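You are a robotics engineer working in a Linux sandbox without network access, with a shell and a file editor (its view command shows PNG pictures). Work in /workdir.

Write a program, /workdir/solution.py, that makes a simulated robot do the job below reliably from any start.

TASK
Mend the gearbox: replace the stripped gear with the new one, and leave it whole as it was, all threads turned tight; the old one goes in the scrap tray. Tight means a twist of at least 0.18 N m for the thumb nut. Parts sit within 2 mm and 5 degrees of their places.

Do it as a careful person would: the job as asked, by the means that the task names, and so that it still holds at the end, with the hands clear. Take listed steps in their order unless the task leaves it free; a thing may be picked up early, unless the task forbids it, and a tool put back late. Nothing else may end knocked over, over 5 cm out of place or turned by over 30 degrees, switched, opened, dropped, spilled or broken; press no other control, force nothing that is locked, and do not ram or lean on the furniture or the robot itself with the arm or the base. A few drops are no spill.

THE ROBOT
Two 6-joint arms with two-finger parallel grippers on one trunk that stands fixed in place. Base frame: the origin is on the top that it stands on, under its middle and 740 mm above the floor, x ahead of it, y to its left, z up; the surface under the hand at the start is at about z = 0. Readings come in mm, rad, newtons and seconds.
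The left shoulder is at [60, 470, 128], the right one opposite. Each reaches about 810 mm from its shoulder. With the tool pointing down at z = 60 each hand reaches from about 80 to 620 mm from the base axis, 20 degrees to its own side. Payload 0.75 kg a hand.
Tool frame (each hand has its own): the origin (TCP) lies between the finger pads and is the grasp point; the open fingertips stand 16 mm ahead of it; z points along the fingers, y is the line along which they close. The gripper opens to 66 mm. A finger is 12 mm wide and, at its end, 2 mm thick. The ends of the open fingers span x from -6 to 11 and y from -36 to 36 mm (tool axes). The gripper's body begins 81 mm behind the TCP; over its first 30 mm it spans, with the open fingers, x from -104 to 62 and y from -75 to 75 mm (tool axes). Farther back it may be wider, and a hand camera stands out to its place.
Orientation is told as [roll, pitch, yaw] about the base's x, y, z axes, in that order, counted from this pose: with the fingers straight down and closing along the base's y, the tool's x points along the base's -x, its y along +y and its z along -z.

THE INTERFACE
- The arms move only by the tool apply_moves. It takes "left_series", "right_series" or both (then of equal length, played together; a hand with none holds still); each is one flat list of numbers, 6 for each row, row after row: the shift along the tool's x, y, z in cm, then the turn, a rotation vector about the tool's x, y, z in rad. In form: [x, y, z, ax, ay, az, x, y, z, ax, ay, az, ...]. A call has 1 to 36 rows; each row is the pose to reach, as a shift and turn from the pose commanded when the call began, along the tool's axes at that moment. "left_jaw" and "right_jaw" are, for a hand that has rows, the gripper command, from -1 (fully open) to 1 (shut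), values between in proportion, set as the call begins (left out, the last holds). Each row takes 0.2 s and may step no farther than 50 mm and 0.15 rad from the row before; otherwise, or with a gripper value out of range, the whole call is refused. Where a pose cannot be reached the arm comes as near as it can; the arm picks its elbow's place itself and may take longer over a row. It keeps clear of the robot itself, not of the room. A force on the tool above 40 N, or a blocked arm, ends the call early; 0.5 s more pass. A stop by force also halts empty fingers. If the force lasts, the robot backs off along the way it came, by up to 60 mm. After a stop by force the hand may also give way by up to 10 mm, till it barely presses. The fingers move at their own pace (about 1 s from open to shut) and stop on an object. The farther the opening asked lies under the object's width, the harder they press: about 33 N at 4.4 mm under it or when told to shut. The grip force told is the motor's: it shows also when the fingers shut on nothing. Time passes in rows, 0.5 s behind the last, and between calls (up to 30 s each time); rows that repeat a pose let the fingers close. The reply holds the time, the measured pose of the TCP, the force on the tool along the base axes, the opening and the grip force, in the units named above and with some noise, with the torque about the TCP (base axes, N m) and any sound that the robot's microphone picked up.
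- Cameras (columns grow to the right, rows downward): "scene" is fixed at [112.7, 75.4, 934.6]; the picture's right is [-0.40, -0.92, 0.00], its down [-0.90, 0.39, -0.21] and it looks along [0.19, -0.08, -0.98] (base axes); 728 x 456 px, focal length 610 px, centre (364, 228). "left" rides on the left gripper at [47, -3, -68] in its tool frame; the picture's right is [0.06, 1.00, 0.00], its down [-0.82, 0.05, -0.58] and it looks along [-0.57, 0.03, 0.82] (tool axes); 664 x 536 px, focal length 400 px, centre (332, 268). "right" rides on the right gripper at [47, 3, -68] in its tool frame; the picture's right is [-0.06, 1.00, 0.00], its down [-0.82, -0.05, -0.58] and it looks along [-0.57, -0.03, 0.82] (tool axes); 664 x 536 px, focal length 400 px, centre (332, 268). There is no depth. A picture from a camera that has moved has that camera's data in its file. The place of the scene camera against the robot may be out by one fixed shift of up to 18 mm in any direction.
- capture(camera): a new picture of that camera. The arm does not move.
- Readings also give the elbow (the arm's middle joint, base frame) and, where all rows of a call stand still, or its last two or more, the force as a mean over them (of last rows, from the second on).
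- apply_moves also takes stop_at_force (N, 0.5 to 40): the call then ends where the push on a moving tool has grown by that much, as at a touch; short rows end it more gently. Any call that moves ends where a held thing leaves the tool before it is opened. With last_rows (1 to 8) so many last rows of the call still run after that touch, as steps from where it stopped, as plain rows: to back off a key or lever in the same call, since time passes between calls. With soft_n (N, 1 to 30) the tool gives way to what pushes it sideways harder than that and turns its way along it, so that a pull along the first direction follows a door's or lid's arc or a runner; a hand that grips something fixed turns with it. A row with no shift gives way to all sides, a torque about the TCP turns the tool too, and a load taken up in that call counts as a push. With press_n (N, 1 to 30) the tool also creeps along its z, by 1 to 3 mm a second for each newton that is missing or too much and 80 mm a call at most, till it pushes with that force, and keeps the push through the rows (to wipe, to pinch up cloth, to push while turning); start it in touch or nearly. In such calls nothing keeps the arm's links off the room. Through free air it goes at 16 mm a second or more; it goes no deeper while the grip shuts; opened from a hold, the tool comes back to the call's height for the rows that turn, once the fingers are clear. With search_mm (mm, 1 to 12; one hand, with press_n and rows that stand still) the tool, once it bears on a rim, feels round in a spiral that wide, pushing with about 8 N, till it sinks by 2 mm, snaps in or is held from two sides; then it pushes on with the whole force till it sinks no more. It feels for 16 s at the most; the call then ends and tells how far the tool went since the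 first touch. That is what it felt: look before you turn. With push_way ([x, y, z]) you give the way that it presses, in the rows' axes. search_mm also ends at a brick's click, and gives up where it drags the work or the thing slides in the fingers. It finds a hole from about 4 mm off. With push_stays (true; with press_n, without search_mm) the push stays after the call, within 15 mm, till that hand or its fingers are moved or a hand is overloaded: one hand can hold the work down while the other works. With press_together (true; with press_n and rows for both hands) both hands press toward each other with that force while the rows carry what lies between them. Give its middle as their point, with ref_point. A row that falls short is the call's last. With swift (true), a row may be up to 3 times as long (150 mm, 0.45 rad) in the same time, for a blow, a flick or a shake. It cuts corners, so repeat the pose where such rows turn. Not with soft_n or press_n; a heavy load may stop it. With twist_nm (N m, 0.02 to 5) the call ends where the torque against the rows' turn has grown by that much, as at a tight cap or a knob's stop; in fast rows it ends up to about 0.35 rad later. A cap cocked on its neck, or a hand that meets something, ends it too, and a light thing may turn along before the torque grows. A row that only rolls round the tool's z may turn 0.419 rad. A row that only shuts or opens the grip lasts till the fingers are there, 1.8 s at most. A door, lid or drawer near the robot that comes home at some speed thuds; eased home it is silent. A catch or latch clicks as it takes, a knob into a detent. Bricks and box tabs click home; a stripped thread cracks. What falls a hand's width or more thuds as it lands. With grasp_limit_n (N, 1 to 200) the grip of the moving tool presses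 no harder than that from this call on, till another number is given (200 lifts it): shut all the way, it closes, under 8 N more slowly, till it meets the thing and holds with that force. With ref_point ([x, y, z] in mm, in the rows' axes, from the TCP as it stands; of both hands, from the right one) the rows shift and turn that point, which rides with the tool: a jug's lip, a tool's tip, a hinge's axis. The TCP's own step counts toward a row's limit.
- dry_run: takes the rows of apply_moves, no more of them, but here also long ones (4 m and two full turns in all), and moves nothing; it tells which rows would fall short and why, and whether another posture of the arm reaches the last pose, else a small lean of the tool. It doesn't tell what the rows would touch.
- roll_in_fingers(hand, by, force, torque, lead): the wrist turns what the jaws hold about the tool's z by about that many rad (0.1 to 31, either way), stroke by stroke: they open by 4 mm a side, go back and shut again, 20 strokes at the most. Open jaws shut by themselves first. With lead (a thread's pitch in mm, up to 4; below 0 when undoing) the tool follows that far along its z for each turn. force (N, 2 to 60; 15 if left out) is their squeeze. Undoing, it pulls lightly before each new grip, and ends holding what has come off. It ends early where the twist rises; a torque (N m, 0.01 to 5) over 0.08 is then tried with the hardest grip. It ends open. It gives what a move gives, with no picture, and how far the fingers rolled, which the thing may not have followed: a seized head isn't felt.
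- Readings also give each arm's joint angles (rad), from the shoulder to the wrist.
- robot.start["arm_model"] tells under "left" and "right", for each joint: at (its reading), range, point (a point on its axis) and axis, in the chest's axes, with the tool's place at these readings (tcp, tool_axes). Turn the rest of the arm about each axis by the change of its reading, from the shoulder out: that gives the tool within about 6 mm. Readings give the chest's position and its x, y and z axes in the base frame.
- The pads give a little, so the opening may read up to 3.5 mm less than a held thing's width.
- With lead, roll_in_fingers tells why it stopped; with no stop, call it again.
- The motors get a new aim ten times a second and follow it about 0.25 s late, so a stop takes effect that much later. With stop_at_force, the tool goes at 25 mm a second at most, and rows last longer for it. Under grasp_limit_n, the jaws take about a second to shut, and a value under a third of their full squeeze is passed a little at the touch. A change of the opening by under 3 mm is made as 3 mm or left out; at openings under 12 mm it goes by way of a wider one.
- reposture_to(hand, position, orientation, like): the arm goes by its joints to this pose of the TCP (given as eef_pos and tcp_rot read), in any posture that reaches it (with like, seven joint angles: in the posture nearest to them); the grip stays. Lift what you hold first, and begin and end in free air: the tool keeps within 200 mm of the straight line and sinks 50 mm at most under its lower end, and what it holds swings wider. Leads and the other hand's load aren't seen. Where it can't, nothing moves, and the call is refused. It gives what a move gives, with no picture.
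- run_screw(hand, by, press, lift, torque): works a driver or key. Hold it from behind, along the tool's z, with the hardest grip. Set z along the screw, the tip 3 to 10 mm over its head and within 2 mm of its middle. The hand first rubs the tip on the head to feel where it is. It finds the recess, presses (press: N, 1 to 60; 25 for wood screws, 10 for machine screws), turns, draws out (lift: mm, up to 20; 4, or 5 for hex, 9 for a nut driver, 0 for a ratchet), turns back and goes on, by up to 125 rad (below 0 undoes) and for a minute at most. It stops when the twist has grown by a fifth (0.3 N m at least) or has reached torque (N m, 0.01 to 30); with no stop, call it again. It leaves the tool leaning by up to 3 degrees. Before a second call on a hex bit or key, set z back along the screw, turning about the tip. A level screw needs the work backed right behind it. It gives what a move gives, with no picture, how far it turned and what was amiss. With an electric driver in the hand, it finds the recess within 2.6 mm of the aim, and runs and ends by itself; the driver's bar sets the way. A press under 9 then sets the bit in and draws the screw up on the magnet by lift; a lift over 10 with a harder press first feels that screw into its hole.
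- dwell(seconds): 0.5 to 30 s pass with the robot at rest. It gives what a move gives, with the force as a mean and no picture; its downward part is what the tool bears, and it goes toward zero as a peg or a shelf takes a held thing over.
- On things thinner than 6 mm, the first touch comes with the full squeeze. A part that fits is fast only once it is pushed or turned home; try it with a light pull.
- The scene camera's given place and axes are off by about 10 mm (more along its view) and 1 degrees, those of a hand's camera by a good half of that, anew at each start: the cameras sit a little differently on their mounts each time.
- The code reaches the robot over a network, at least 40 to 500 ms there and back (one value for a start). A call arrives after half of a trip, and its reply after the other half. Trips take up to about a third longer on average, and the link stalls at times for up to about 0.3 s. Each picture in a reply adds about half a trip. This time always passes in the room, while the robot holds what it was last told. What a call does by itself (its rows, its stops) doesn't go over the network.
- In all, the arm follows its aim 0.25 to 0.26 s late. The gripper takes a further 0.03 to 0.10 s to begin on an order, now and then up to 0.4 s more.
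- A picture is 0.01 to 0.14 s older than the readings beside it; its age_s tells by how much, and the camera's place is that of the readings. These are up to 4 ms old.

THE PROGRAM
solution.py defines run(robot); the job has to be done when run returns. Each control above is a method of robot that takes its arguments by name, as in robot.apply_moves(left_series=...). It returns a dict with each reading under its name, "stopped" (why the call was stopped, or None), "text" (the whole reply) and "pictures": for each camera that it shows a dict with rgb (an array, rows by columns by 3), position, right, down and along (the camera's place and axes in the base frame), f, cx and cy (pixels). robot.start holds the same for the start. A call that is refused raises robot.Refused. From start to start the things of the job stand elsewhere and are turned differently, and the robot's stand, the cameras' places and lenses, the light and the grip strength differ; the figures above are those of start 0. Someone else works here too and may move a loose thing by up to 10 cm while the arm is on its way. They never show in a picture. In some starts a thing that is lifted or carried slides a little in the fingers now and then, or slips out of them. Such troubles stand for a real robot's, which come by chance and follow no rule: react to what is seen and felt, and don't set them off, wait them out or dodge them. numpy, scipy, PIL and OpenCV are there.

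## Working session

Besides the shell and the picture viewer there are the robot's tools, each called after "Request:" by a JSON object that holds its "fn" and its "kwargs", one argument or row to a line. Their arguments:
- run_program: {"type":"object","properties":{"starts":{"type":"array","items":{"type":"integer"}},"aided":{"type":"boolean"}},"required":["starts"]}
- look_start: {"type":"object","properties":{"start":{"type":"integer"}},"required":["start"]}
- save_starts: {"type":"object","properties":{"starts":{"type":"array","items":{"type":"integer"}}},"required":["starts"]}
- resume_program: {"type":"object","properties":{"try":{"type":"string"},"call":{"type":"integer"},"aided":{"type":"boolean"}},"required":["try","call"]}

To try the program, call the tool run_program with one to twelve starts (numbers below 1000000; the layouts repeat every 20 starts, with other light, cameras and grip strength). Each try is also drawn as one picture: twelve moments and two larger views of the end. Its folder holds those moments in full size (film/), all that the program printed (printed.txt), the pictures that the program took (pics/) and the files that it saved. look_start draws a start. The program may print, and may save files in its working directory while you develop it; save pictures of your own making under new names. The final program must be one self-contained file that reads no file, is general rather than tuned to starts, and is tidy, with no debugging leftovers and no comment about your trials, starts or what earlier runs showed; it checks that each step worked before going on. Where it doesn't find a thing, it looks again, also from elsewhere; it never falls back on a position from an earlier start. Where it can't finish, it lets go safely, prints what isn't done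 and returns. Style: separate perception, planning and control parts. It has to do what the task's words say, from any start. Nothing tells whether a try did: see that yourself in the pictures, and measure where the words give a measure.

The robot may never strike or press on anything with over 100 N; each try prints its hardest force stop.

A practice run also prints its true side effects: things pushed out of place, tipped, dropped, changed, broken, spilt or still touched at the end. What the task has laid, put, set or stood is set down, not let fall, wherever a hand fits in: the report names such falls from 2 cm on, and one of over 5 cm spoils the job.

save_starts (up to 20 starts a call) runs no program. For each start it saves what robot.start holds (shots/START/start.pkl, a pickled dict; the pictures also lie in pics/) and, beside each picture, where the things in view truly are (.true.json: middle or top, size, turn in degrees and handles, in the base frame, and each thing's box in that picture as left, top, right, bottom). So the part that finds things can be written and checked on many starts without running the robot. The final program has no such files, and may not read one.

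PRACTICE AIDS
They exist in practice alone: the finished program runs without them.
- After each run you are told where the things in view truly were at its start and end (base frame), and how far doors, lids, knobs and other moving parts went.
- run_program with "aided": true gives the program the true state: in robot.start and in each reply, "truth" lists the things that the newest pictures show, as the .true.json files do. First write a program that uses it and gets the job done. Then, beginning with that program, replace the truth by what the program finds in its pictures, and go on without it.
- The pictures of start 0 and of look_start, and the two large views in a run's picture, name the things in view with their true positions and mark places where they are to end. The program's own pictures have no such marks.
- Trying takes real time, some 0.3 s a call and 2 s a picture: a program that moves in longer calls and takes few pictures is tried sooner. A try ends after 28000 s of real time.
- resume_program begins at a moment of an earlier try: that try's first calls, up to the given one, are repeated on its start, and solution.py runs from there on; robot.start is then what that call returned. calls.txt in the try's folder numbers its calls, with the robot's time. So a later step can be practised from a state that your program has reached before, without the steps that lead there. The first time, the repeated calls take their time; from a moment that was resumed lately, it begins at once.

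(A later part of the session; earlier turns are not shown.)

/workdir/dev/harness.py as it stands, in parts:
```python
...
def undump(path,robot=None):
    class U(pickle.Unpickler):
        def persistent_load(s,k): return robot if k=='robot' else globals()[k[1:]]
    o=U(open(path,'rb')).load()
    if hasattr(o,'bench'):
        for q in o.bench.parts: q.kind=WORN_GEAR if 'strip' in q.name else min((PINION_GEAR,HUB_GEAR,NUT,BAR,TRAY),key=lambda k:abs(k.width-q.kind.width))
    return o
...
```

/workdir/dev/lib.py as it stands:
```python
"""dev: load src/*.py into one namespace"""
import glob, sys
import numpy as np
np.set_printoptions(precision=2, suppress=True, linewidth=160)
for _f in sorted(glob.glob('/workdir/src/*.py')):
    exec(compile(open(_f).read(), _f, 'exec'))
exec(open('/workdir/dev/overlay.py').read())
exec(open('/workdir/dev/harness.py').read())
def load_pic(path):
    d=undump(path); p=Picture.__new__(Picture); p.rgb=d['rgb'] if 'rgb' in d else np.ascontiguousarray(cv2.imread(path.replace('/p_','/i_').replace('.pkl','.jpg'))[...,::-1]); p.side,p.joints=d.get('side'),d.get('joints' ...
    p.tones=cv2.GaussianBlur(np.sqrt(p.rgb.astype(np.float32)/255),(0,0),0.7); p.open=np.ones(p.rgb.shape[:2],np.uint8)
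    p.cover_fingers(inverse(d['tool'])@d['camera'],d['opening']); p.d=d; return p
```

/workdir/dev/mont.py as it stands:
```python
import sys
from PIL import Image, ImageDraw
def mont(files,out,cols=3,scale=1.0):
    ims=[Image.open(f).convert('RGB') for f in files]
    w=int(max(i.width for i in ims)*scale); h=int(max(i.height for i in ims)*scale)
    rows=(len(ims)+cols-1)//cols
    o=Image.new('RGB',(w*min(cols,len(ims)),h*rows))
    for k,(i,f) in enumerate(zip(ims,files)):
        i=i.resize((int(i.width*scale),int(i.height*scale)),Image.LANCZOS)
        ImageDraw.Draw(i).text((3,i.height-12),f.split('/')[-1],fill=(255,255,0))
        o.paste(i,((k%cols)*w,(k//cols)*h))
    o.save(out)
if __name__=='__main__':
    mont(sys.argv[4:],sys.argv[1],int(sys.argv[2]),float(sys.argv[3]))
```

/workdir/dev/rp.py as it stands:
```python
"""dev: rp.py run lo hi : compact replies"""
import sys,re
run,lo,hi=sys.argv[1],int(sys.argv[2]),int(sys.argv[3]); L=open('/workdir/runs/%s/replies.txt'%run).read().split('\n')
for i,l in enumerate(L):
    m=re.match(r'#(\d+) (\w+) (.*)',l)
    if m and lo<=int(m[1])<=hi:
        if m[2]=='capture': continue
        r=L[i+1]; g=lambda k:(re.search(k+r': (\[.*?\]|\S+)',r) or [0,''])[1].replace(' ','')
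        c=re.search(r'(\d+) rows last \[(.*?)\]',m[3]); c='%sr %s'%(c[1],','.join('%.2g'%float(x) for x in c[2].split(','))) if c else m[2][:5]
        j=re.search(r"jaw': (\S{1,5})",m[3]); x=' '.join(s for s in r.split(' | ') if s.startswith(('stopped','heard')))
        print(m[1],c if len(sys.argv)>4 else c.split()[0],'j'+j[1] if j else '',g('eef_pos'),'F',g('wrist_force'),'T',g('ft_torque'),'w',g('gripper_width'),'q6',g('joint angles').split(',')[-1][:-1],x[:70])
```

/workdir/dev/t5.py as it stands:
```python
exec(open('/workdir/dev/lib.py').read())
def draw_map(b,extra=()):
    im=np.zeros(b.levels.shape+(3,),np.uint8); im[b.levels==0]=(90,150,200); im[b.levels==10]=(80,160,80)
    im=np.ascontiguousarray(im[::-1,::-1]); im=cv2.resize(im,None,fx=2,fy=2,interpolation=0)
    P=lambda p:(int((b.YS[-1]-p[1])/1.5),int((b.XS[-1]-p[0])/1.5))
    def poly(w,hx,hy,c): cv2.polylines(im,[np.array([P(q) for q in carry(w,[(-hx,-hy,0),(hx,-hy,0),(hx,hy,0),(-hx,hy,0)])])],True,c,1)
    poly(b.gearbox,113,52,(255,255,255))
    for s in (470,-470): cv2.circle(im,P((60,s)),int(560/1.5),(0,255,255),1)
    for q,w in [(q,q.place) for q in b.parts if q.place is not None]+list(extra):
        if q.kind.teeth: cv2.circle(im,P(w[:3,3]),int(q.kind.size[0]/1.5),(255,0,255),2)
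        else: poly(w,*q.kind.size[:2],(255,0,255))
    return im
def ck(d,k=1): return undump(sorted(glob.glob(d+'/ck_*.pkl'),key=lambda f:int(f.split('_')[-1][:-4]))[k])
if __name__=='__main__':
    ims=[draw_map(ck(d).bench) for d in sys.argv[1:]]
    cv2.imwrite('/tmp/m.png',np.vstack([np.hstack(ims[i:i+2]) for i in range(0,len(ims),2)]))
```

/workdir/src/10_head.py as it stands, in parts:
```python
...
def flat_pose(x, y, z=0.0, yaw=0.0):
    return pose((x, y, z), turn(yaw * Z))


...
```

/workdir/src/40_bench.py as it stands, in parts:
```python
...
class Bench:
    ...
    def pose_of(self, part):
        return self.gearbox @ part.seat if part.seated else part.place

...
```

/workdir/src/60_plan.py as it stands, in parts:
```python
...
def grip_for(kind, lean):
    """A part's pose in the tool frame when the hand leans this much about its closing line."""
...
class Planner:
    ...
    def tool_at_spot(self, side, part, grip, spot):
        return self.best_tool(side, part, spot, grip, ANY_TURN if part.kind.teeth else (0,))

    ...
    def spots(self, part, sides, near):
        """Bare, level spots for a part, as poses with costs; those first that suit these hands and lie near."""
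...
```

Request:
{"fn": "run_program", "kwargs": {
  "starts": [199,180,182,183,185,187,190,191,192,195,196,197],
  "aided": true
}}

```text
start 199: the program ran to its end; ended at 1415 s after 871 calls; force stops 0; side effects: none; picture: runs/037_start199/film.png
truly, at the start (base frame, mm): gearbox housing middle [379.0, 74.0, 58.0], turned -91.0 degrees; new gear middle [304.0, 260.0, 27.0], turned -88.0 degrees; blue gear middle [363.0, 84.0, 65.0], turned -91.0 degrees; red gear middle [362.0, 45.0, 73.0], turned -91.0 degrees; bridge bar middle [363.0, 84.0, 89.0], turned -91.0 degrees; thumb nut middle [366.0, 178.0, 100.0], turned -91.0 degrees; thumb nut middle [361.0, -10.0, 100.0], turned -91.0 degrees; stripped gear middle [364.0, 123.0, 57.0], turned -91.0 degrees; scrap top [380.0, -196.0, 14.0], turned -88.0 degrees; scrap tray middle [380.0, -196.0, 23.0], turned -88.0 degrees; repair board middle [371.0, 72.0, 9.0], turned -88.0 degrees; gearbox leaflet middle [646.0, 90.0, 133.0], turned -89.0 degrees; duster middle [424.0, -421.0, 16.0], its own corners [[346.0, -471.0, 1.0], [319.0, -395.0, 10.0], [513.0, -411.0, 1.0], [427.0, -510.0, 4.0]], 30% lying open
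truly, at the end (base frame, mm): gearbox housing middle [383.0, 74.0, 58.0], turned -90.0 degrees; new gear middle [366.0, 123.0, 57.0], turned -139.0 degrees; blue gear middle [366.0, 84.0, 65.0], turned -70.0 degrees; red gear middle [367.0, 45.0, 73.0], turned -103.0 degrees; bridge bar middle [367.0, 85.0, 89.0], turned -89.0 degrees; thumb nut middle [366.0, 178.0, 100.0], turned 175.0 degrees; thumb nut middle [367.0, -10.0, 105.0], turned 60.0 degrees; stripped gear middle [383.0, -196.0, 24.0], turned -101.0 degrees; scrap top [381.0, -196.0, 14.0], turned -88.0 degrees; duster middle [424.0, -421.0, 16.0], its own corners [[346.0, -471.0, 1.0], [319.0, -395.0, 10.0], [513.0, -411.0, 1.0], [427.0, -510.0, 4.0]], 30% lying open; scrap tray middle [381.0, -196.0, 23.0], turned -88.0 degrees; laundry tub middle [390.0, 622.0, 45.0], turned 180.0 degrees; repair board middle [371.0, 72.0, 9.0], turned -88.0 degrees
Setback: the part slipped out of the fingers.
Setback: the part slipped out of the fingers.
Setback: the part slipped out of the fingers.
Setback: the fingers closed to 0.0 mm, not to 23.7 mm.
Setback: the right nut is out of reach.
Setback: the right nut is out of reach.
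Setback: the right nut is out of reach.
Setback: the right nut is out of reach.
Setback: the right nut is out of reach.
Setback: the right nut is out of reach.
Not done: fit the right nut
real 1470 s

start 180: the program ran to its end; ended at 1597 s after 948 calls; force stops 0; side effects: none; picture: runs/037_start180/film.png
truly, at the start (base frame, mm): gearbox housing middle [326.0, 35.0, 58.0], turned -100.0 degrees; new gear middle [167.0, 261.0, 16.0], turned -119.0 degrees; blue gear middle [312.0, 48.0, 65.0], turned -100.0 degrees; red gear middle [305.0, 10.0, 73.0], turned -100.0 degrees; bridge bar middle [312.0, 48.0, 89.0], turned -100.0 degrees; thumb nut middle [328.0, 141.0, 100.0], turned -100.0 degrees; thumb nut middle [296.0, -45.0, 100.0], turned -100.0 degrees; stripped gear middle [318.0, 87.0, 57.0], turned -100.0 degrees; scrap top [324.0, -167.0, 14.0], turned -90.0 degrees; scrap tray middle [324.0, -167.0, 23.0], turned -90.0 degrees; repair board middle [325.0, 101.0, 9.0], turned -90.0 degrees; gearbox leaflet middle [581.0, 71.0, 133.0], turned -89.0 degrees; duster middle [375.0, -421.0, 16.0], its own corners [[297.0, -471.0, 1.0], [269.0, -394.0, 10.0], [463.0, -411.0, 1.0], [377.0, -510.0, 4.0]], 30% lying open
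truly, at the end (base frame, mm): gearbox housing middle [326.0, 36.0, 58.0], turned -100.0 degrees; new gear middle [318.0, 87.0, 57.0], turned -57.0 degrees; blue gear middle [311.0, 48.0, 65.0], turned -103.0 degrees; red gear middle [305.0, 10.0, 73.0], turned -82.0 degrees; bridge bar middle [312.0, 48.0, 89.0], turned -100.0 degrees; thumb nut middle [327.0, 141.0, 100.0], turned 159.0 degrees; thumb nut middle [296.0, -44.0, 100.0], turned -153.0 degrees; stripped gear middle [326.0, -166.0, 24.0], turned -115.0 degrees; scrap top [324.0, -167.0, 14.0], turned -90.0 degrees; duster middle [375.0, -421.0, 16.0], its own corners [[297.0, -471.0, 1.0], [269.0, -394.0, 10.0], [463.0, -411.0, 1.0], [377.0, -510.0, 4.0]], 30% lying open; scrap tray middle [324.0, -167.0, 23.0], turned -90.0 degrees; orange club t-shirt middle [350.0, 613.0, 39.0], its own corners (two of the hem, then the upper outer ends) [[354.0, 694.0, 6.0], [373.0, 618.0, 5.0], [251.0, 597.0, 5.0], [423.0, 674.0, 7.0]], the middle of its top edge [297.0, 521.0, 6.0], 17% lying open; laundry tub middle [340.0, 622.0, 45.0], turned -180.0 degrees; repair board middle [325.0, 101.0, 9.0], turned -90.0 degrees
Setback: the part slipped out of the fingers.
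Setback: the part slipped out of the fingers.
Setback: the part slipped out of the fingers.
real 1657 s

start 182: the program ran to its end; ended at 908 s after 431 calls; force stops 1, the hardest at 42 N; side effects: none; picture: runs/037_start182/film.png
truly, at the start (base frame, mm): gearbox housing middle [324.0, 82.0, 58.0], turned -96.0 degrees; new gear middle [309.0, 336.0, 20.0], turned 76.0 degrees; blue gear middle [309.0, 94.0, 65.0], turned -96.0 degrees; red gear middle [305.0, 55.0, 73.0], turned -96.0 degrees; bridge bar middle [309.0, 94.0, 89.0], turned -96.0 degrees; thumb nut middle [319.0, 187.0, 100.0], turned -96.0 degrees; thumb nut middle [299.0, 0.0, 100.0], turned -96.0 degrees; stripped gear middle [313.0, 132.0, 57.0], turned -96.0 degrees; scrap top [325.0, -168.0, 14.0], turned -90.0 degrees; scrap tray middle [325.0, -168.0, 23.0], turned -90.0 degrees; gearbox leaflet middle [590.0, 150.0, 133.0], turned -89.0 degrees; repair board middle [325.0, 100.0, 9.0], turned -90.0 degrees; orange club t-shirt middle [350.0, 613.0, 39.0], its own corners (two of the hem, then the upper outer ends) [[355.0, 694.0, 6.0], [373.0, 618.0, 5.0], [252.0, 597.0, 5.0], [423.0, 674.0, 7.0]], the middle of its top edge [298.0, 521.0, 6.0], 17% lying open; duster middle [374.0, -421.0, 16.0], its own corners [[296.0, -471.0, 1.0], [269.0, -395.0, 10.0], [463.0, -411.0, 1.0], [377.0, -510.0, 4.0]], 30% lying open; laundry tub middle [340.0, 622.0, 45.0], turned 180.0 degrees
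truly, at the end (base frame, mm): gearbox housing middle [191.0, 25.0, 55.0], turned -21.0 degrees; new gear middle [309.0, 336.0, 20.0], turned 76.0 degrees; blue gear middle [140.0, -72.0, 10.0], turned -72.0 degrees; red gear middle [233.0, 334.0, 20.0], turned -71.0 degrees; bridge bar middle [146.0, 156.0, 4.0], turned -85.0 degrees; thumb nut middle [218.0, 234.0, 17.0], turned -160.0 degrees; thumb nut middle [222.0, 173.0, 17.0], turned -131.0 degrees; stripped gear middle [431.0, -90.0, 20.0], turned -97.0 degrees; scrap top [325.0, -168.0, 14.0], turned -90.0 degrees; duster middle [374.0, -421.0, 16.0], its own corners [[296.0, -471.0, 1.0], [269.0, -395.0, 10.0], [463.0, -411.0, 1.0], [377.0, -510.0, 4.0]], 30% lying open; scrap tray middle [325.0, -168.0, 23.0], turned -90.0 degrees; orange club t-shirt middle [350.0, 613.0, 39.0], its own corners (two of the hem, then the upper outer ends) [[355.0, 694.0, 6.0], [373.0, 618.0, 5.0], [252.0, 597.0, 5.0], [423.0, 674.0, 7.0]], the middle of its top edge [298.0, 521.0, 6.0], 17% lying open; laundry tub middle [340.0, 622.0, 45.0], turned 180.0 degrees; repair board middle [325.0, 100.0, 9.0], turned -90.0 degrees; gearbox leaflet middle [590.0, 150.0, 133.0], turned -89.0 degrees
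Setback: something is in the way under the blue gear.
Setback: the part slipped out of the fingers.
Setback: the part slipped out of the fingers.
Setback: something is in the way under the stripped gear.
Setback: something is in the way under the stripped gear.
Setback: something is in the way under the stripped gear.
Setback: something is in the way under the stripped gear.
Setback: something is in the way under the stripped gear.
Not done: put the stripped gear in the scrap tray
Setback: the right arm was stopped: stopped in row 20 (right hand): the force on the tool passed its limit at 42 N (the readings are from after the stop); the commanded pose is now the measured one.
Setback: something is in the way under the stripped gear.
Setback: there is no room to lay the stripped gear down.
real 985 s

start 183: the program ran to its end; ended at 1482 s after 870 calls; force stops 0; side effects: none; picture: runs/037_start183/film.png
truly, at the start (base frame, mm): gearbox housing middle [342.0, 50.0, 58.0], turned -95.0 degrees; new gear middle [215.0, 221.0, 16.0], turned 95.0 degrees; blue gear middle [326.0, 61.0, 65.0], turned -95.0 degrees; red gear middle [323.0, 22.0, 73.0], turned -95.0 degrees; bridge bar middle [326.0, 61.0, 89.0], turned -95.0 degrees; thumb nut middle [334.0, 155.0, 100.0], turned -95.0 degrees; thumb nut middle [319.0, -33.0, 100.0], turned -95.0 degrees; stripped gear middle [329.0, 100.0, 57.0], turned -95.0 degrees; scrap top [375.0, -218.0, 14.0], turned -90.0 degrees; repair board middle [375.0, 50.0, 9.0], turned -90.0 degrees; scrap tray middle [375.0, -218.0, 23.0], turned -90.0 degrees; gearbox leaflet middle [658.0, 15.0, 133.0], turned -87.0 degrees; orange club t-shirt middle [400.0, 563.0, 39.0], its own corners (two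 of the hem, then the upper outer ends) [[404.0, 644.0, 6.0], [423.0, 568.0, 5.0], [301.0, 547.0, 5.0], [473.0, 624.0, 7.0]], the middle of its top edge [347.0, 471.0, 6.0], 17% lying open
truly, at the end (base frame, mm): gearbox housing middle [342.0, 49.0, 58.0], turned -95.0 degrees; new gear middle [330.0, 99.0, 57.0], turned 68.0 degrees; blue gear middle [326.0, 61.0, 65.0], turned -75.0 degrees; red gear middle [323.0, 21.0, 73.0], turned -119.0 degrees; bridge bar middle [327.0, 60.0, 89.0], turned -95.0 degrees; thumb nut middle [334.0, 154.0, 100.0], turned 147.0 degrees; thumb nut middle [319.0, -33.0, 100.0], turned 165.0 degrees; stripped gear middle [377.0, -218.0, 24.0], turned -107.0 degrees; scrap top [375.0, -218.0, 14.0], turned -90.0 degrees; duster middle [425.0, -471.0, 16.0], its own corners [[347.0, -521.0, 1.0], [319.0, -444.0, 10.0], [513.0, -461.0, 1.0], [427.0, -560.0, 4.0]], 30% lying open; scrap tray middle [375.0, -218.0, 23.0], turned -90.0 degrees; orange club t-shirt middle [400.0, 563.0, 39.0], its own corners (two of the hem, then the upper outer ends) [[404.0, 644.0, 6.0], [423.0, 568.0, 5.0], [301.0, 547.0, 5.0], [473.0, 624.0, 7.0]], the middle of its top edge [347.0, 471.0, 6.0], 17% lying open; laundry tub middle [390.0, 572.0, 45.0], turned -180.0 degrees; repair board middle [375.0, 50.0, 9.0], turned -90.0 degrees
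Setback: the part slipped out of the fingers.
Setback: the part slipped out of the fingers.
Setback: the part slipped out of the fingers.
Setback: the bar is not where it was.
real 1529 s

start 185: the program ran to its end; ended at 1509 s after 904 calls; force stops 0; side effects: none; picture: runs/037_start185/film.png
truly, at the start (base frame, mm): gearbox housing middle [276.0, 66.0, 58.0], turned -104.0 degrees; new gear middle [280.0, 346.0, 20.0], turned -111.0 degrees; blue gear middle [263.0, 80.0, 65.0], turned -104.0 degrees; red gear middle [253.0, 42.0, 73.0], turned -104.0 degrees; bridge bar middle [263.0, 80.0, 89.0], turned -104.0 degrees; thumb nut middle [286.0, 171.0, 100.0], turned -104.0 degrees; thumb nut middle [239.0, -12.0, 100.0], turned -104.0 degrees; stripped gear middle [272.0, 117.0, 57.0], turned -104.0 degrees; scrap top [304.0, -200.0, 14.0], turned -91.0 degrees; scrap tray middle [304.0, -200.0, 23.0], turned -91.0 degrees; repair board middle [311.0, 68.0, 9.0], turned -91.0 degrees; gearbox leaflet middle [586.0, 58.0, 133.0], turned -93.0 degrees; orange club t-shirt middle [350.0, 563.0, 39.0], its own corners (two of the hem, then the upper outer ends) [[354.0, 644.0, 6.0], [373.0, 568.0, 5.0], [251.0, 547.0, 5.0], [423.0, 624.0, 7.0]], the middle of its top edge [297.0, 471.0, 6.0], 17% lying open; duster middle [375.0, -471.0, 16.0], its own corners [[297.0, -521.0, 1.0], [269.0, -444.0, 10.0], [463.0, -461.0, 1.0], [377.0, -560.0, 4.0]], 30% lying open; laundry tub middle [340.0, 572.0, 45.0], turned -180.0 degrees
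truly, at the end (base frame, mm): gearbox housing middle [276.0, 65.0, 58.0], turned -104.0 degrees; new gear middle [272.0, 117.0, 57.0], turned 168.0 degrees; blue gear middle [263.0, 79.0, 65.0], turned -130.0 degrees; red gear middle [253.0, 42.0, 73.0], turned -125.0 degrees; bridge bar middle [263.0, 79.0, 89.0], turned -105.0 degrees; thumb nut middle [286.0, 170.0, 100.0], turned 148.0 degrees; thumb nut middle [239.0, -12.0, 100.0], turned 127.0 degrees; stripped gear middle [305.0, -199.0, 24.0], turned -116.0 degrees; scrap top [304.0, -200.0, 14.0], turned -91.0 degrees; duster middle [375.0, -471.0, 16.0], its own corners [[297.0, -521.0, 1.0], [269.0, -444.0, 10.0], [463.0, -461.0, 1.0], [377.0, -560.0, 4.0]], 30% lying open; scrap tray middle [304.0, -200.0, 23.0], turned -91.0 degrees; orange club t-shirt middle [350.0, 563.0, 39.0], its own corners (two of the hem, then the upper outer ends) [[354.0, 644.0, 6.0], [373.0, 568.0, 5.0], [251.0, 547.0, 5.0], [423.0, 624.0, 7.0]], the middle of its top edge [297.0, 471.0, 6.0], 17% lying open; laundry tub middle [340.0, 572.0, 45.0], turned -180.0 degrees; repair board middle [311.0, 68.0, 9.0], turned -91.0 degrees
Setback: the part slipped out of the fingers.
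Setback: the part slipped out of the fingers.
Setback: the part slipped out of the fingers.
Setback: the red gear cannot be made out in the fingers.
real 1636 s

start 187: the program ran to its end; ended at 1736 s after 873 calls; force stops 0; side effects: none; picture: runs/037_start187/film.png
truly, at the start (base frame, mm): gearbox housing middle [330.0, 64.0, 58.0], turned -86.0 degrees; new gear middle [287.0, 315.0, 20.0], turned 165.0 degrees; blue gear middle [313.0, 73.0, 65.0], turned -86.0 degrees; red gear middle [315.0, 34.0, 73.0], turned -86.0 degrees; bridge bar middle [313.0, 73.0, 89.0], turned -86.0 degrees; thumb nut middle [307.0, 167.0, 100.0], turned -86.0 degrees; thumb nut middle [319.0, -21.0, 100.0], turned -86.0 degrees; stripped gear middle [310.0, 112.0, 57.0], turned -86.0 degrees; scrap top [308.0, -218.0, 14.0], turned -93.0 degrees; scrap tray middle [308.0, -218.0, 23.0], turned -93.0 degrees; repair board middle [320.0, 50.0, 9.0], turned -93.0 degrees; gearbox leaflet middle [602.0, 104.0, 133.0], turned -90.0 degrees; duster middle [375.0, -421.0, 16.0], its own corners [[297.0, -471.0, 1.0], [269.0, -394.0, 10.0], [463.0, -411.0, 1.0], [377.0, -510.0, 4.0]], 30% lying open
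truly, at the end (base frame, mm): gearbox housing middle [329.0, 65.0, 58.0], turned -85.0 degrees; new gear middle [309.0, 112.0, 57.0], turned 124.0 degrees; blue gear middle [312.0, 74.0, 65.0], turned -88.0 degrees; red gear middle [315.0, 35.0, 73.0], turned -89.0 degrees; bridge bar middle [312.0, 73.0, 89.0], turned -85.0 degrees; thumb nut middle [304.0, 167.0, 100.0], turned 83.0 degrees; thumb nut middle [319.0, -20.0, 100.0], turned -43.0 degrees; stripped gear middle [310.0, -217.0, 24.0], turned -92.0 degrees; scrap top [308.0, -218.0, 14.0], turned -93.0 degrees; duster middle [375.0, -421.0, 16.0], its own corners [[297.0, -471.0, 1.0], [269.0, -394.0, 10.0], [463.0, -411.0, 1.0], [377.0, -510.0, 4.0]], 30% lying open; scrap tray middle [308.0, -218.0, 23.0], turned -93.0 degrees; orange club t-shirt middle [350.0, 613.0, 39.0], its own corners (two of the hem, then the upper outer ends) [[354.0, 694.0, 6.0], [373.0, 618.0, 5.0], [251.0, 597.0, 5.0], [423.0, 674.0, 7.0]], the middle of its top edge [297.0, 521.0, 6.0], 17% lying open; laundry tub middle [340.0, 622.0, 45.0], turned -180.0 degrees; repair board middle [320.0, 50.0, 9.0], turned -93.0 degrees
Setback: the part slipped out of the fingers.
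Setback: the part slipped out of the fingers.
Setback: the part slipped out of the fingers.
Setback: the part slipped out of the fingers.
Setback: the left nut is not where it was.
real 1687 s

start 190: the program ran to its end; ended at 1542 s after 860 calls; force stops 0; side effects: none; picture: runs/037_start190/film.png
truly, at the start (base frame, mm): gearbox housing middle [377.0, 51.0, 58.0], turned -101.0 degrees; new gear middle [326.0, 323.0, 20.0], turned 136.0 degrees; blue gear middle [362.0, 64.0, 65.0], turned -101.0 degrees; red gear middle [355.0, 25.0, 73.0], turned -101.0 degrees; bridge bar middle [362.0, 64.0, 89.0], turned -101.0 degrees; thumb nut middle [380.0, 156.0, 100.0], turned -101.0 degrees; thumb nut middle [345.0, -29.0, 100.0], turned -101.0 degrees; stripped gear middle [370.0, 102.0, 57.0], turned -101.0 degrees; scrap top [384.0, -190.0, 14.0], turned -88.0 degrees; scrap tray middle [384.0, -190.0, 23.0], turned -88.0 degrees; repair board middle [373.0, 78.0, 9.0], turned -88.0 degrees; gearbox leaflet middle [648.0, 77.0, 133.0], turned -91.0 degrees; duster middle [424.0, -471.0, 16.0], its own corners [[346.0, -521.0, 1.0], [319.0, -445.0, 10.0], [513.0, -461.0, 1.0], [427.0, -560.0, 4.0]], 30% lying open
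truly, at the end (base frame, mm): gearbox housing middle [377.0, 50.0, 58.0], turned -101.0 degrees; new gear middle [369.0, 102.0, 57.0], turned 59.0 degrees; blue gear middle [362.0, 63.0, 65.0], turned -62.0 degrees; red gear middle [355.0, 25.0, 73.0], turned -94.0 degrees; bridge bar middle [362.0, 64.0, 89.0], turned -101.0 degrees; thumb nut middle [380.0, 156.0, 100.0], turned 134.0 degrees; thumb nut middle [345.0, -29.0, 100.0], turned -9.0 degrees; stripped gear middle [386.0, -191.0, 24.0], turned -116.0 degrees; scrap top [385.0, -190.0, 14.0], turned -88.0 degrees; duster middle [424.0, -471.0, 16.0], its own corners [[346.0, -521.0, 1.0], [319.0, -445.0, 10.0], [513.0, -461.0, 1.0], [427.0, -560.0, 4.0]], 30% lying open; orange club t-shirt middle [400.0, 563.0, 39.0], its own corners (two of the hem, then the upper outer ends) [[405.0, 644.0, 6.0], [423.0, 568.0, 5.0], [302.0, 547.0, 5.0], [473.0, 624.0, 7.0]], the middle of its top edge [348.0, 471.0, 6.0], 17% lying open; scrap tray middle [385.0, -190.0, 23.0], turned -88.0 degrees; laundry tub middle [390.0, 572.0, 45.0], turned 180.0 degrees; repair board middle [373.0, 78.0, 9.0], turned -88.0 degrees
Setback: the part slipped out of the fingers.
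Setback: the part slipped out of the fingers.
Setback: the part slipped out of the fingers.
Setback: the left nut is not where it was.
real 1633 s

start 191: the program ran to its end; ended at 1387 s after 775 calls; force stops 0; side effects: none; picture: runs/037_start191/film.png
truly, at the start (base frame, mm): gearbox housing middle [264.0, -33.0, 58.0], turned -92.0 degrees; new gear middle [170.0, 210.0, 17.0], turned 129.0 degrees; blue gear middle [247.0, -23.0, 65.0], turned -92.0 degrees; red gear middle [246.0, -62.0, 73.0], turned -92.0 degrees; bridge bar middle [247.0, -23.0, 89.0], turned -92.0 degrees; thumb nut middle [250.0, 71.0, 100.0], turned -92.0 degrees; thumb nut middle [244.0, -117.0, 100.0], turned -92.0 degrees; stripped gear middle [249.0, 16.0, 57.0], turned -92.0 degrees; scrap top [312.0, -228.0, 14.0], turned -92.0 degrees; repair board middle [320.0, 40.0, 9.0], turned -92.0 degrees; scrap tray middle [312.0, -228.0, 23.0], turned -92.0 degrees; gearbox leaflet middle [591.0, 96.0, 133.0], turned -90.0 degrees; duster middle [375.0, -471.0, 16.0], its own corners [[297.0, -521.0, 1.0], [269.0, -444.0, 10.0], [463.0, -461.0, 1.0], [377.0, -560.0, 4.0]], 30% lying open; switch box middle [705.0, 106.0, 444.0], turned -88.0 degrees; spacer box middle [705.0, 218.0, 444.0], turned -91.0 degrees
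truly, at the end (base frame, mm): gearbox housing middle [263.0, -33.0, 58.0], turned -92.0 degrees; new gear middle [249.0, 17.0, 57.0], turned 129.0 degrees; blue gear middle [247.0, -22.0, 65.0], turned -95.0 degrees; red gear middle [246.0, -61.0, 73.0], turned -95.0 degrees; bridge bar middle [247.0, -23.0, 89.0], turned -92.0 degrees; thumb nut middle [251.0, 72.0, 100.0], turned -90.0 degrees; thumb nut middle [244.0, -116.0, 100.0], turned -136.0 degrees; stripped gear middle [313.0, -229.0, 24.0], turned -136.0 degrees; scrap top [312.0, -228.0, 14.0], turned -92.0 degrees; duster middle [375.0, -471.0, 16.0], its own corners [[297.0, -521.0, 1.0], [269.0, -444.0, 10.0], [463.0, -461.0, 1.0], [377.0, -560.0, 4.0]], 30% lying open; scrap tray middle [312.0, -228.0, 23.0], turned -92.0 degrees; orange club t-shirt middle [350.0, 563.0, 39.0], its own corners (two of the hem, then the upper outer ends) [[354.0, 644.0, 6.0], [373.0, 568.0, 5.0], [251.0, 547.0, 5.0], [423.0, 624.0, 7.0]], the middle of its top edge [297.0, 471.0, 6.0], 17% lying open; laundry tub middle [340.0, 572.0, 45.0], turned -180.0 degrees; repair board middle [320.0, 40.0, 9.0], turned -92.0 degrees
Setback: the part slipped out of the fingers.
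Setback: the part slipped out of the fingers.
real 1460 s

start 192: the program ran to its end; ended at 1336 s after 824 calls; force stops 0; side effects: none; picture: runs/037_start192/film.png
truly, at the start (base frame, mm): gearbox housing middle [324.0, 47.0, 58.0], turned -84.0 degrees; new gear middle [313.0, 368.0, 20.0], turned -75.0 degrees; blue gear middle [307.0, 55.0, 65.0], turned -84.0 degrees; red gear middle [311.0, 16.0, 73.0], turned -84.0 degrees; bridge bar middle [307.0, 55.0, 89.0], turned -84.0 degrees; thumb nut middle [297.0, 149.0, 100.0], turned -84.0 degrees; thumb nut middle [317.0, -38.0, 100.0], turned -84.0 degrees; stripped gear middle [303.0, 94.0, 57.0], turned -84.0 degrees; scrap top [384.0, -170.0, 14.0], turned -87.0 degrees; repair board middle [372.0, 97.0, 9.0], turned -87.0 degrees; scrap tray middle [384.0, -170.0, 23.0], turned -87.0 degrees; gearbox leaflet middle [639.0, 118.0, 133.0], turned -90.0 degrees; duster middle [424.0, -421.0, 16.0], its own corners [[346.0, -471.0, 1.0], [319.0, -395.0, 10.0], [513.0, -411.0, 1.0], [427.0, -510.0, 4.0]], 30% lying open
truly, at the end (base frame, mm): gearbox housing middle [325.0, 47.0, 58.0], turned -84.0 degrees; new gear middle [303.0, 94.0, 57.0], turned -137.0 degrees; blue gear middle [307.0, 55.0, 65.0], turned -87.0 degrees; red gear middle [311.0, 17.0, 73.0], turned -83.0 degrees; bridge bar middle [308.0, 55.0, 89.0], turned -84.0 degrees; thumb nut middle [297.0, 149.0, 100.0], turned 116.0 degrees; thumb nut middle [317.0, -38.0, 100.0], turned -141.0 degrees; stripped gear middle [384.0, -172.0, 24.0], turned -115.0 degrees; scrap top [384.0, -170.0, 14.0], turned -87.0 degrees; duster middle [424.0, -421.0, 16.0], its own corners [[346.0, -471.0, 1.0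], [319.0, -395.0, 10.0], [513.0, -411.0, 1.0], [427.0, -510.0, 4.0]], 30% lying open; scrap tray middle [384.0, -170.0, 23.0], turned -87.0 degrees; orange club t-shirt middle [400.0, 613.0, 39.0], its own corners (two of the hem, then the upper outer ends) [[405.0, 694.0, 6.0], [423.0, 618.0, 5.0], [302.0, 597.0, 5.0], [473.0, 674.0, 7.0]], the middle of its top edge [348.0, 521.0, 6.0], 17% lying open; laundry tub middle [390.0, 622.0, 45.0], turned 180.0 degrees; repair board middle [372.0, 97.0, 9.0], turned -87.0 degrees
Setback: the part slipped out of the fingers.
real 1425 s

start 195: the program ran to its end; ended at 1635 s after 937 calls; force stops 0; side effects: none; picture: runs/037_start195/film.png
truly, at the start (base frame, mm): gearbox housing middle [395.0, -9.0, 58.0], turned -117.0 degrees; new gear middle [336.0, 261.0, 20.0], turned 65.0 degrees; blue gear middle [385.0, 8.0, 65.0], turned -117.0 degrees; red gear middle [367.0, -27.0, 73.0], turned -117.0 degrees; bridge bar middle [385.0, 8.0, 89.0], turned -117.0 degrees; thumb nut middle [427.0, 92.0, 100.0], turned -117.0 degrees; thumb nut middle [342.0, -76.0, 100.0], turned -117.0 degrees; stripped gear middle [402.0, 42.0, 57.0], turned -117.0 degrees; scrap top [369.0, -223.0, 14.0], turned -89.0 degrees; scrap tray middle [369.0, -223.0, 23.0], turned -89.0 degrees; repair board middle [365.0, 45.0, 9.0], turned -89.0 degrees; gearbox leaflet middle [655.0, 61.0, 133.0], turned -87.0 degrees; duster middle [424.0, -471.0, 16.0], its own corners [[346.0, -521.0, 1.0], [319.0, -445.0, 10.0], [513.0, -461.0, 1.0], [427.0, -560.0, 4.0]], 30% lying open
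truly, at the end (base frame, mm): gearbox housing middle [389.0, -15.0, 58.0], turned -112.0 degrees; new gear middle [392.0, 37.0, 57.0], turned -1.0 degrees; blue gear middle [378.0, 0.0, 65.0], turned -137.0 degrees; red gear middle [363.0, -35.0, 73.0], turned 11.0 degrees; bridge bar middle [377.0, 1.0, 89.0], turned -112.0 degrees; thumb nut middle [413.0, 88.0, 100.0], turned 136.0 degrees; thumb nut middle [342.0, -86.0, 100.0], turned -162.0 degrees; stripped gear middle [369.0, -223.0, 24.0], turned -111.0 degrees; scrap top [369.0, -223.0, 14.0], turned -88.0 degrees; scrap tray middle [369.0, -223.0, 23.0], turned -88.0 degrees; duster middle [424.0, -471.0, 16.0], its own corners [[346.0, -521.0, 1.0], [319.0, -445.0, 10.0], [513.0, -461.0, 1.0], [427.0, -560.0, 4.0]], 30% lying open; orange club t-shirt middle [400.0, 563.0, 39.0], its own corners (two of the hem, then the upper outer ends) [[405.0, 644.0, 6.0], [423.0, 568.0, 5.0], [302.0, 547.0, 5.0], [473.0, 624.0, 7.0]], the middle of its top edge [348.0, 471.0, 6.0], 17% lying open; laundry tub middle [390.0, 572.0, 45.0], turned 180.0 degrees; repair board middle [365.0, 45.0, 9.0], turned -89.0 degrees
Setback: the part slipped out of the fingers.
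Setback: the part slipped out of the fingers.
Setback: the part slipped out of the fingers.
Setback: the part slipped out of the fingers.
real 1638 s

start 196: the program ran to its end; ended at 1611 s after 944 calls; force stops 0; side effects: none; picture: runs/037_start196/film.png
truly, at the start (base frame, mm): gearbox housing middle [380.0, 24.0, 58.0], turned -80.0 degrees; new gear middle [339.0, 280.0, 20.0], turned 79.0 degrees; blue gear middle [362.0, 31.0, 65.0], turned -80.0 degrees; red gear middle [369.0, -7.0, 73.0], turned -80.0 degrees; bridge bar middle [362.0, 31.0, 89.0], turned -80.0 degrees; thumb nut middle [346.0, 124.0, 100.0], turned -80.0 degrees; thumb nut middle [379.0, -61.0, 100.0], turned -80.0 degrees; stripped gear middle [356.0, 70.0, 57.0], turned -80.0 degrees; scrap top [384.0, -208.0, 14.0], turned -88.0 degrees; scrap tray middle [384.0, -208.0, 23.0], turned -88.0 degrees; repair board middle [375.0, 60.0, 9.0], turned -88.0 degrees; gearbox leaflet middle [643.0, 36.0, 133.0], turned -91.0 degrees; duster middle [425.0, -471.0, 16.0], its own corners [[347.0, -521.0, 1.0], [319.0, -444.0, 10.0], [513.0, -461.0, 1.0], [427.0, -560.0, 4.0]], 30% lying open
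truly, at the end (base frame, mm): gearbox housing middle [381.0, 25.0, 58.0], turned -80.0 degrees; new gear middle [356.0, 70.0, 57.0], turned 43.0 degrees; blue gear middle [363.0, 32.0, 65.0], turned -92.0 degrees; red gear middle [370.0, -7.0, 73.0], turned -83.0 degrees; bridge bar middle [363.0, 31.0, 89.0], turned -80.0 degrees; thumb nut middle [346.0, 124.0, 100.0], turned 59.0 degrees; thumb nut middle [379.0, -61.0, 100.0], turned -88.0 degrees; stripped gear middle [386.0, -207.0, 24.0], turned -115.0 degrees; scrap top [385.0, -208.0, 14.0], turned -88.0 degrees; duster middle [425.0, -471.0, 16.0], its own corners [[347.0, -521.0, 1.0], [319.0, -444.0, 10.0], [513.0, -461.0, 1.0], [427.0, -560.0, 4.0]], 30% lying open; scrap tray middle [385.0, -208.0, 23.0], turned -88.0 degrees; orange club t-shirt middle [400.0, 563.0, 39.0], its own corners (two of the hem, then the upper outer ends) [[404.0, 644.0, 6.0], [423.0, 568.0, 5.0], [301.0, 547.0, 5.0], [473.0, 624.0, 7.0]], the middle of its top edge [347.0, 471.0, 6.0], 17% lying open; laundry tub middle [390.0, 572.0, 45.0], turned -180.0 degrees; repair board middle [375.0, 60.0, 9.0], turned -88.0 degrees
Setback: the part slipped out of the fingers.
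Setback: the part slipped out of the fingers.
Setback: the part slipped out of the fingers.
real 1753 s

start 197: the program ran to its end; ended at 1280 s after 817 calls; force stops 0; side effects: none; picture: runs/037_start197/film.png
truly, at the start (base frame, mm): gearbox housing middle [351.0, 30.0, 58.0], turned -108.0 degrees; new gear middle [225.0, 221.0, 20.0], turned 151.0 degrees; blue gear middle [338.0, 45.0, 65.0], turned -108.0 degrees; red gear middle [326.0, 8.0, 73.0], turned -108.0 degrees; bridge bar middle [338.0, 45.0, 89.0], turned -108.0 degrees; thumb nut middle [367.0, 134.0, 100.0], turned -108.0 degrees; thumb nut middle [309.0, -44.0, 100.0], turned -108.0 degrees; stripped gear middle [350.0, 82.0, 57.0], turned -108.0 degrees; scrap top [377.0, -195.0, 14.0], turned -87.0 degrees; scrap tray middle [377.0, -195.0, 23.0], turned -87.0 degrees; repair board middle [361.0, 73.0, 9.0], turned -87.0 degrees; gearbox leaflet middle [651.0, 5.0, 133.0], turned -85.0 degrees; duster middle [425.0, -471.0, 16.0], its own corners [[347.0, -521.0, 1.0], [319.0, -444.0, 10.0], [513.0, -461.0, 1.0], [427.0, -560.0, 4.0]], 30% lying open
truly, at the end (base frame, mm): gearbox housing middle [351.0, 30.0, 58.0], turned -108.0 degrees; new gear middle [350.0, 82.0, 57.0], turned 88.0 degrees; blue gear middle [338.0, 45.0, 65.0], turned -111.0 degrees; red gear middle [326.0, 8.0, 73.0], turned -111.0 degrees; bridge bar middle [338.0, 44.0, 89.0], turned -108.0 degrees; thumb nut middle [367.0, 134.0, 100.0], turned 117.0 degrees; thumb nut middle [309.0, -44.0, 100.0], turned -158.0 degrees; stripped gear middle [379.0, -193.0, 24.0], turned -115.0 degrees; scrap top [377.0, -195.0, 14.0], turned -87.0 degrees; duster middle [425.0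, -471.0, 16.0], its own corners [[347.0, -521.0, 1.0], [319.0, -444.0, 10.0], [513.0, -461.0, 1.0], [427.0, -560.0, 4.0]], 30% lying open; orange club t-shirt middle [400.0, 563.0, 39.0], its own corners (two of the hem, then the upper outer ends) [[404.0, 644.0, 6.0], [423.0, 568.0, 5.0], [301.0, 547.0, 5.0], [473.0, 624.0, 7.0]], the middle of its top edge [347.0, 471.0, 6.0], 17% lying open; scrap tray middle [377.0, -195.0, 23.0], turned -87.0 degrees; laundry tub middle [390.0, 572.0, 45.0], turned -180.0 degrees; repair board middle [361.0, 73.0, 9.0], turned -87.0 degrees
Setback: the part slipped out of the fingers.
real 1449 s
```

```bash
cd /workdir; grep -a "STEP\|DROP\|FOUND\|!!\|> \|choose" runs/037_start182/trace.txt | sed -n '12,75p' | cut -c1-170
```

```text
#137 t288   choose_grasp right nut None = left [ 0.   0.  19.5] None
#137 t288 > pick_up right nut left [ 0.   0.  19.5]
#148 t308 > unscrew right nut
#247 t481 > lay_aside right nut
#247 t481   choose_spot left right nut [-0.5  0.1 18.9] [299.6   2.  119.5] None = [223. 174.  10.] [222.9 174.4  28.9]
#251 t496 > let_go right nut
#256 t503 == STEP 3 take_out bar CK
#256 t503   choose_grasp bar None = left [ 0.   0.  17.5] None
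#256 t503 > pick_up bar left [ 0.   0.  17.5]
#272 t529 > lay_aside bar
#272 t529   choose_spot left bar [-0. -0. 17.] [311.8  92.7 121.8] None = [145. 159.   0.] [145. 159.  17.]
#276 t538 > let_go bar
#281 t545 == STEP 4 take_out red gear CK
#281 t545   choose_grasp red gear None = left [ 0.  0. 24.] None
#281 t545 > pick_up red gear left [ 0.  0. 24.]
#292 t565 > lay_aside red gear
#292 t565   choose_spot left red gear [-0.   0.  23.9] [307.5  55.2 121.5] None = [235. 333.  10.] [235.  333.3  33.9]
#296 t576 > let_go red gear
#301 t583 == STEP 5 take_out blue gear CK
#301 t583   choose_grasp blue gear None = left [ 0.  0. 24.] None
#301 t583 > pick_up blue gear left [ 0.  0. 24.]
#313 t605 > lay_aside blue gear
#313 t605   choose_spot left blue gear [ 0.   0.1 23.2] [310.4  94.  121.9] None = [412.  96.  10.] [412.1  96.1  33.2]
#317 t615 !! lay_aside something is in the way under the blue gear
#317 t615 > recover
#319 t622 > lay_aside blue gear
#319 t622   choose_spot left blue gear [ 1.1  0.  22.9] [418.5  95.5 118. ] None = [136. -72.   0.] [135.8 -71.4  22.9]
#323 t632 > let_go blue gear
#328 t639 == STEP 6 scrap stripped gear CK
#328 t639   choose_grasp stripped gear  = left [ 0.  0. 24.] right
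#328 t639 > pick_up stripped gear left [ 0.  0. 24.]
#340 t662 DROP stripped gear from [-37.  -0.  60.]
#340 t662 !! pick_up the part slipped out of the fingers
#340 t662 > recover
#342 t667 > lay_aside stripped gear
#342 t667   choose_spot left stripped gear [ 0.3  0.  23.9] [309.9 131.6  93.8] None = [127.   3.   0.] [127.1   2.8  23.9]
#345 t674 !! lay_aside the part slipped out of the fingers
#345 t674 > recover
#349 t683 > find stripped gear
#356 t700 > examine stripped gear 
#362 t718 FOUND stripped gear [  86. -162.   53.] 2  TRUE [  86. -163.   52.] 3
#362 t718   choose_rescue stripped gear = right [ 0.  0. 24.]
#362 t718 > pick_up stripped gear right [ 0.  0. 24.]
#379 t761 > lay_aside stripped gear
#379 t761   choose_spot right stripped gear [ 1.   0.1 24. ] [141.3  27.5 116.4] None = [232. -84.  10.] [232.2 -83.1  34. ]
#384 t772 !! lay_aside something is in the way under the stripped gear
#384 t772 > recover
#386 t779 > lay_aside stripped gear
#386 t779   choose_spot right stripped gear [ 1.   0.1 24. ] [241.  -85.2 155.1] None = [ 232. -153.   10.] [ 232.2 -152.1   34. ]
#390 t790 !! lay_aside something is in the way under the stripped gear
#390 t790 > recover
#392 t796 > lay_aside stripped gear
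#392 t796   choose_spot right stripped gear [ 1.   0.1 24. ] [ 237.1 -150.6  152.2] None = [ 139. -153.    0.] [ 139.1 -152.1   24. ]
#396 t807 !! lay_aside something is in the way under the stripped gear
#396 t807 > recover
#398 t814 > lay_aside stripped gear
#398 t814   choose_spot right stripped gear [ 1.   0.1 24. ] [ 149.6 -148.8  150. ] None = [ 139. -222.    0.] [ 139.1 -221.1   24. ]
#402 t824 !! lay_aside something is in the way under the stripped gear
#402 t824 > recover
#404 t831 > lay_aside stripped gear
#404 t831   choose_spot right stripped gear [ 1.   0.1 24. ] [ 147.3 -219.5  148.4] None = [ 211. -276.    0.] [ 211.4 -275.2   24. ]
#408 t841 !! lay_aside something is in the way under the stripped gear
#408 t841 > recover
#410 t848 > lay_aside stripped gear
```

View /workdir/runs/037_start182/film.png

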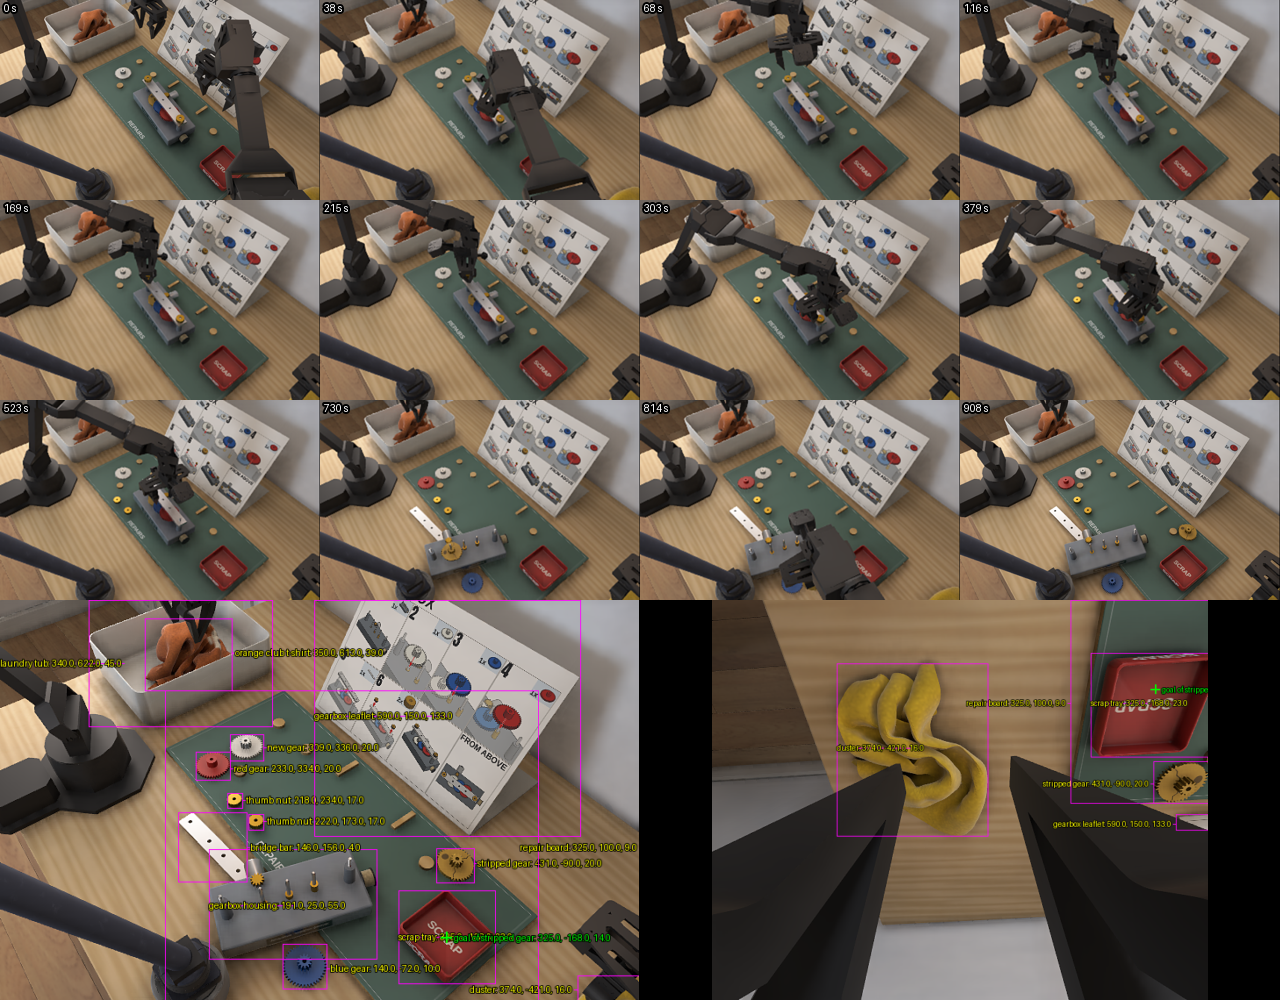

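```bash
cd /workdir; python3 dev/rp.py 037_start182 337 346 | cut -c1-200; python3 dev/rp.py 037_start182 314 319 | cut -c1-200; cat > /tmp/a.py <<'EOF'
exec(open('/workdir/dev/t5.py').read().split("if __name__")[0])
job=undump('/workdir/runs/037_start182/ck_301.pkl'); b=job.bench; P=job.planner
im=draw_map(b,[(q,w) for q,w in P.reserved.items()]+[(b.blue,flat_pose(412,96))])
cv2.imwrite('/tmp/m.png',im)
g=grip_for(b.blue.kind,0)
for c,s in P.spots(b.blue,{'left'},b.pose_of(b.blue)):
    e,t=P.tool_at_spot('left',b.blue,g,s); print('%.1f'%c,s[:3,3],'%.1f'%e)
EOF
python3 /tmp/a.py; python3 dev/mont.py /tmp/m2.png 2 1 /tmp/m.png runs/037_start182/i_316.jpg
```

```text
337 4r j1.0} [315.3,133.6,71.5] F [-0.9,0.7,0.6] T [-0.03,-0.03,0.05] w 16.1 q6 -0.691 
338 5r  [315.2,133.6,81.7] F [-1.1,1.5,-3.2] T [0.01,-0.07,0.01] w 16.1 q6 -0.691 
339 2r j0.299 [316.5,132.2,84.7] F [1.3,-0.8,-2.8] T [-0.01,-0.02,-0.03] w 22.9 q6 -0.693 
340 5r j1.0} [314.8,132.1,84.8] F [-0.1,-1.0,-0.4] T [0.17,0.1,-0.04] w 5.7 q6 -0.693 
341 5r  [314.8,132.1,84.8] F [-0.5,0.3,-0.1] T [0.11,0.15,-0.02] w 5.7 q6 -0.691 
342 12r  [311.4,131.7,118.3] F [2.6,-5.7,-22.8] T [-0.09,-0.17,0.03] w 5.7 q6 -0.695 
343 4r  [308.3,133.6,132.4] F [-1.7,2.0,-20.9] T [-0.11,-0.04,0.02] w 5.7 q6 -0.695 
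344 12r  [133.9,9.1,128.3] F [0.8,9.8,-20.7] T [-0.24,0.27,0.06] w 6.0 q6 0.19 
345 7r  [128.3,2.5,62.6] F [0.8,1.9,4.2] T [0.02,-0.02,0.01] w 0.0 q6 0.185 stopped in row 5 (left hand): the held thing left the tool; the comman
346 5r  [128.3,2.4,62.8] F [-0.7,1.0,1.3] T [0.03,-0.02,-0.02] w 0.0 q6 0.185 
314 12r  [413.3,98.4,146.6] F [-5.3,5.9,-2.8] T [-0.01,-0.1,-0.07] w 16.1 q6 0.028 
315 7r  [412.3,97.4,65.7] F [1.8,0.0,6.5] T [0.14,0.18,0.0] w 16.1 q6 0.033 
317 14r  [416.7,96.9,38.1] F [6.7,-5.6,1.1] T [0.02,-0.03,0.03] w 16.1 q6 0.024 
318 5r  [416.7,97.3,37.7] F [5.5,-4.9,0.2] T [0.02,-0.06,0.03] w 16.1 q6 0.023 
319 20r  [417.7,97.6,141.1] F [-0.9,-0.1,-2.9] T [-0.02,-0.02,-0.02] w 16.1 q6 0.021 
8.3 [418. 132.  10.] 9.1
8.6 [412.  96.  10.] 0.1
10.5 [136. -72.   0.] 8.1
10.6 [232. -81.  10.] inf
12.6 [253. -81.  10.] inf
13.4 [139. -96.   0.] inf
13.9 [112. -72.   0.] 6.9
14.4 [ 232. -105.   10.] inf
```

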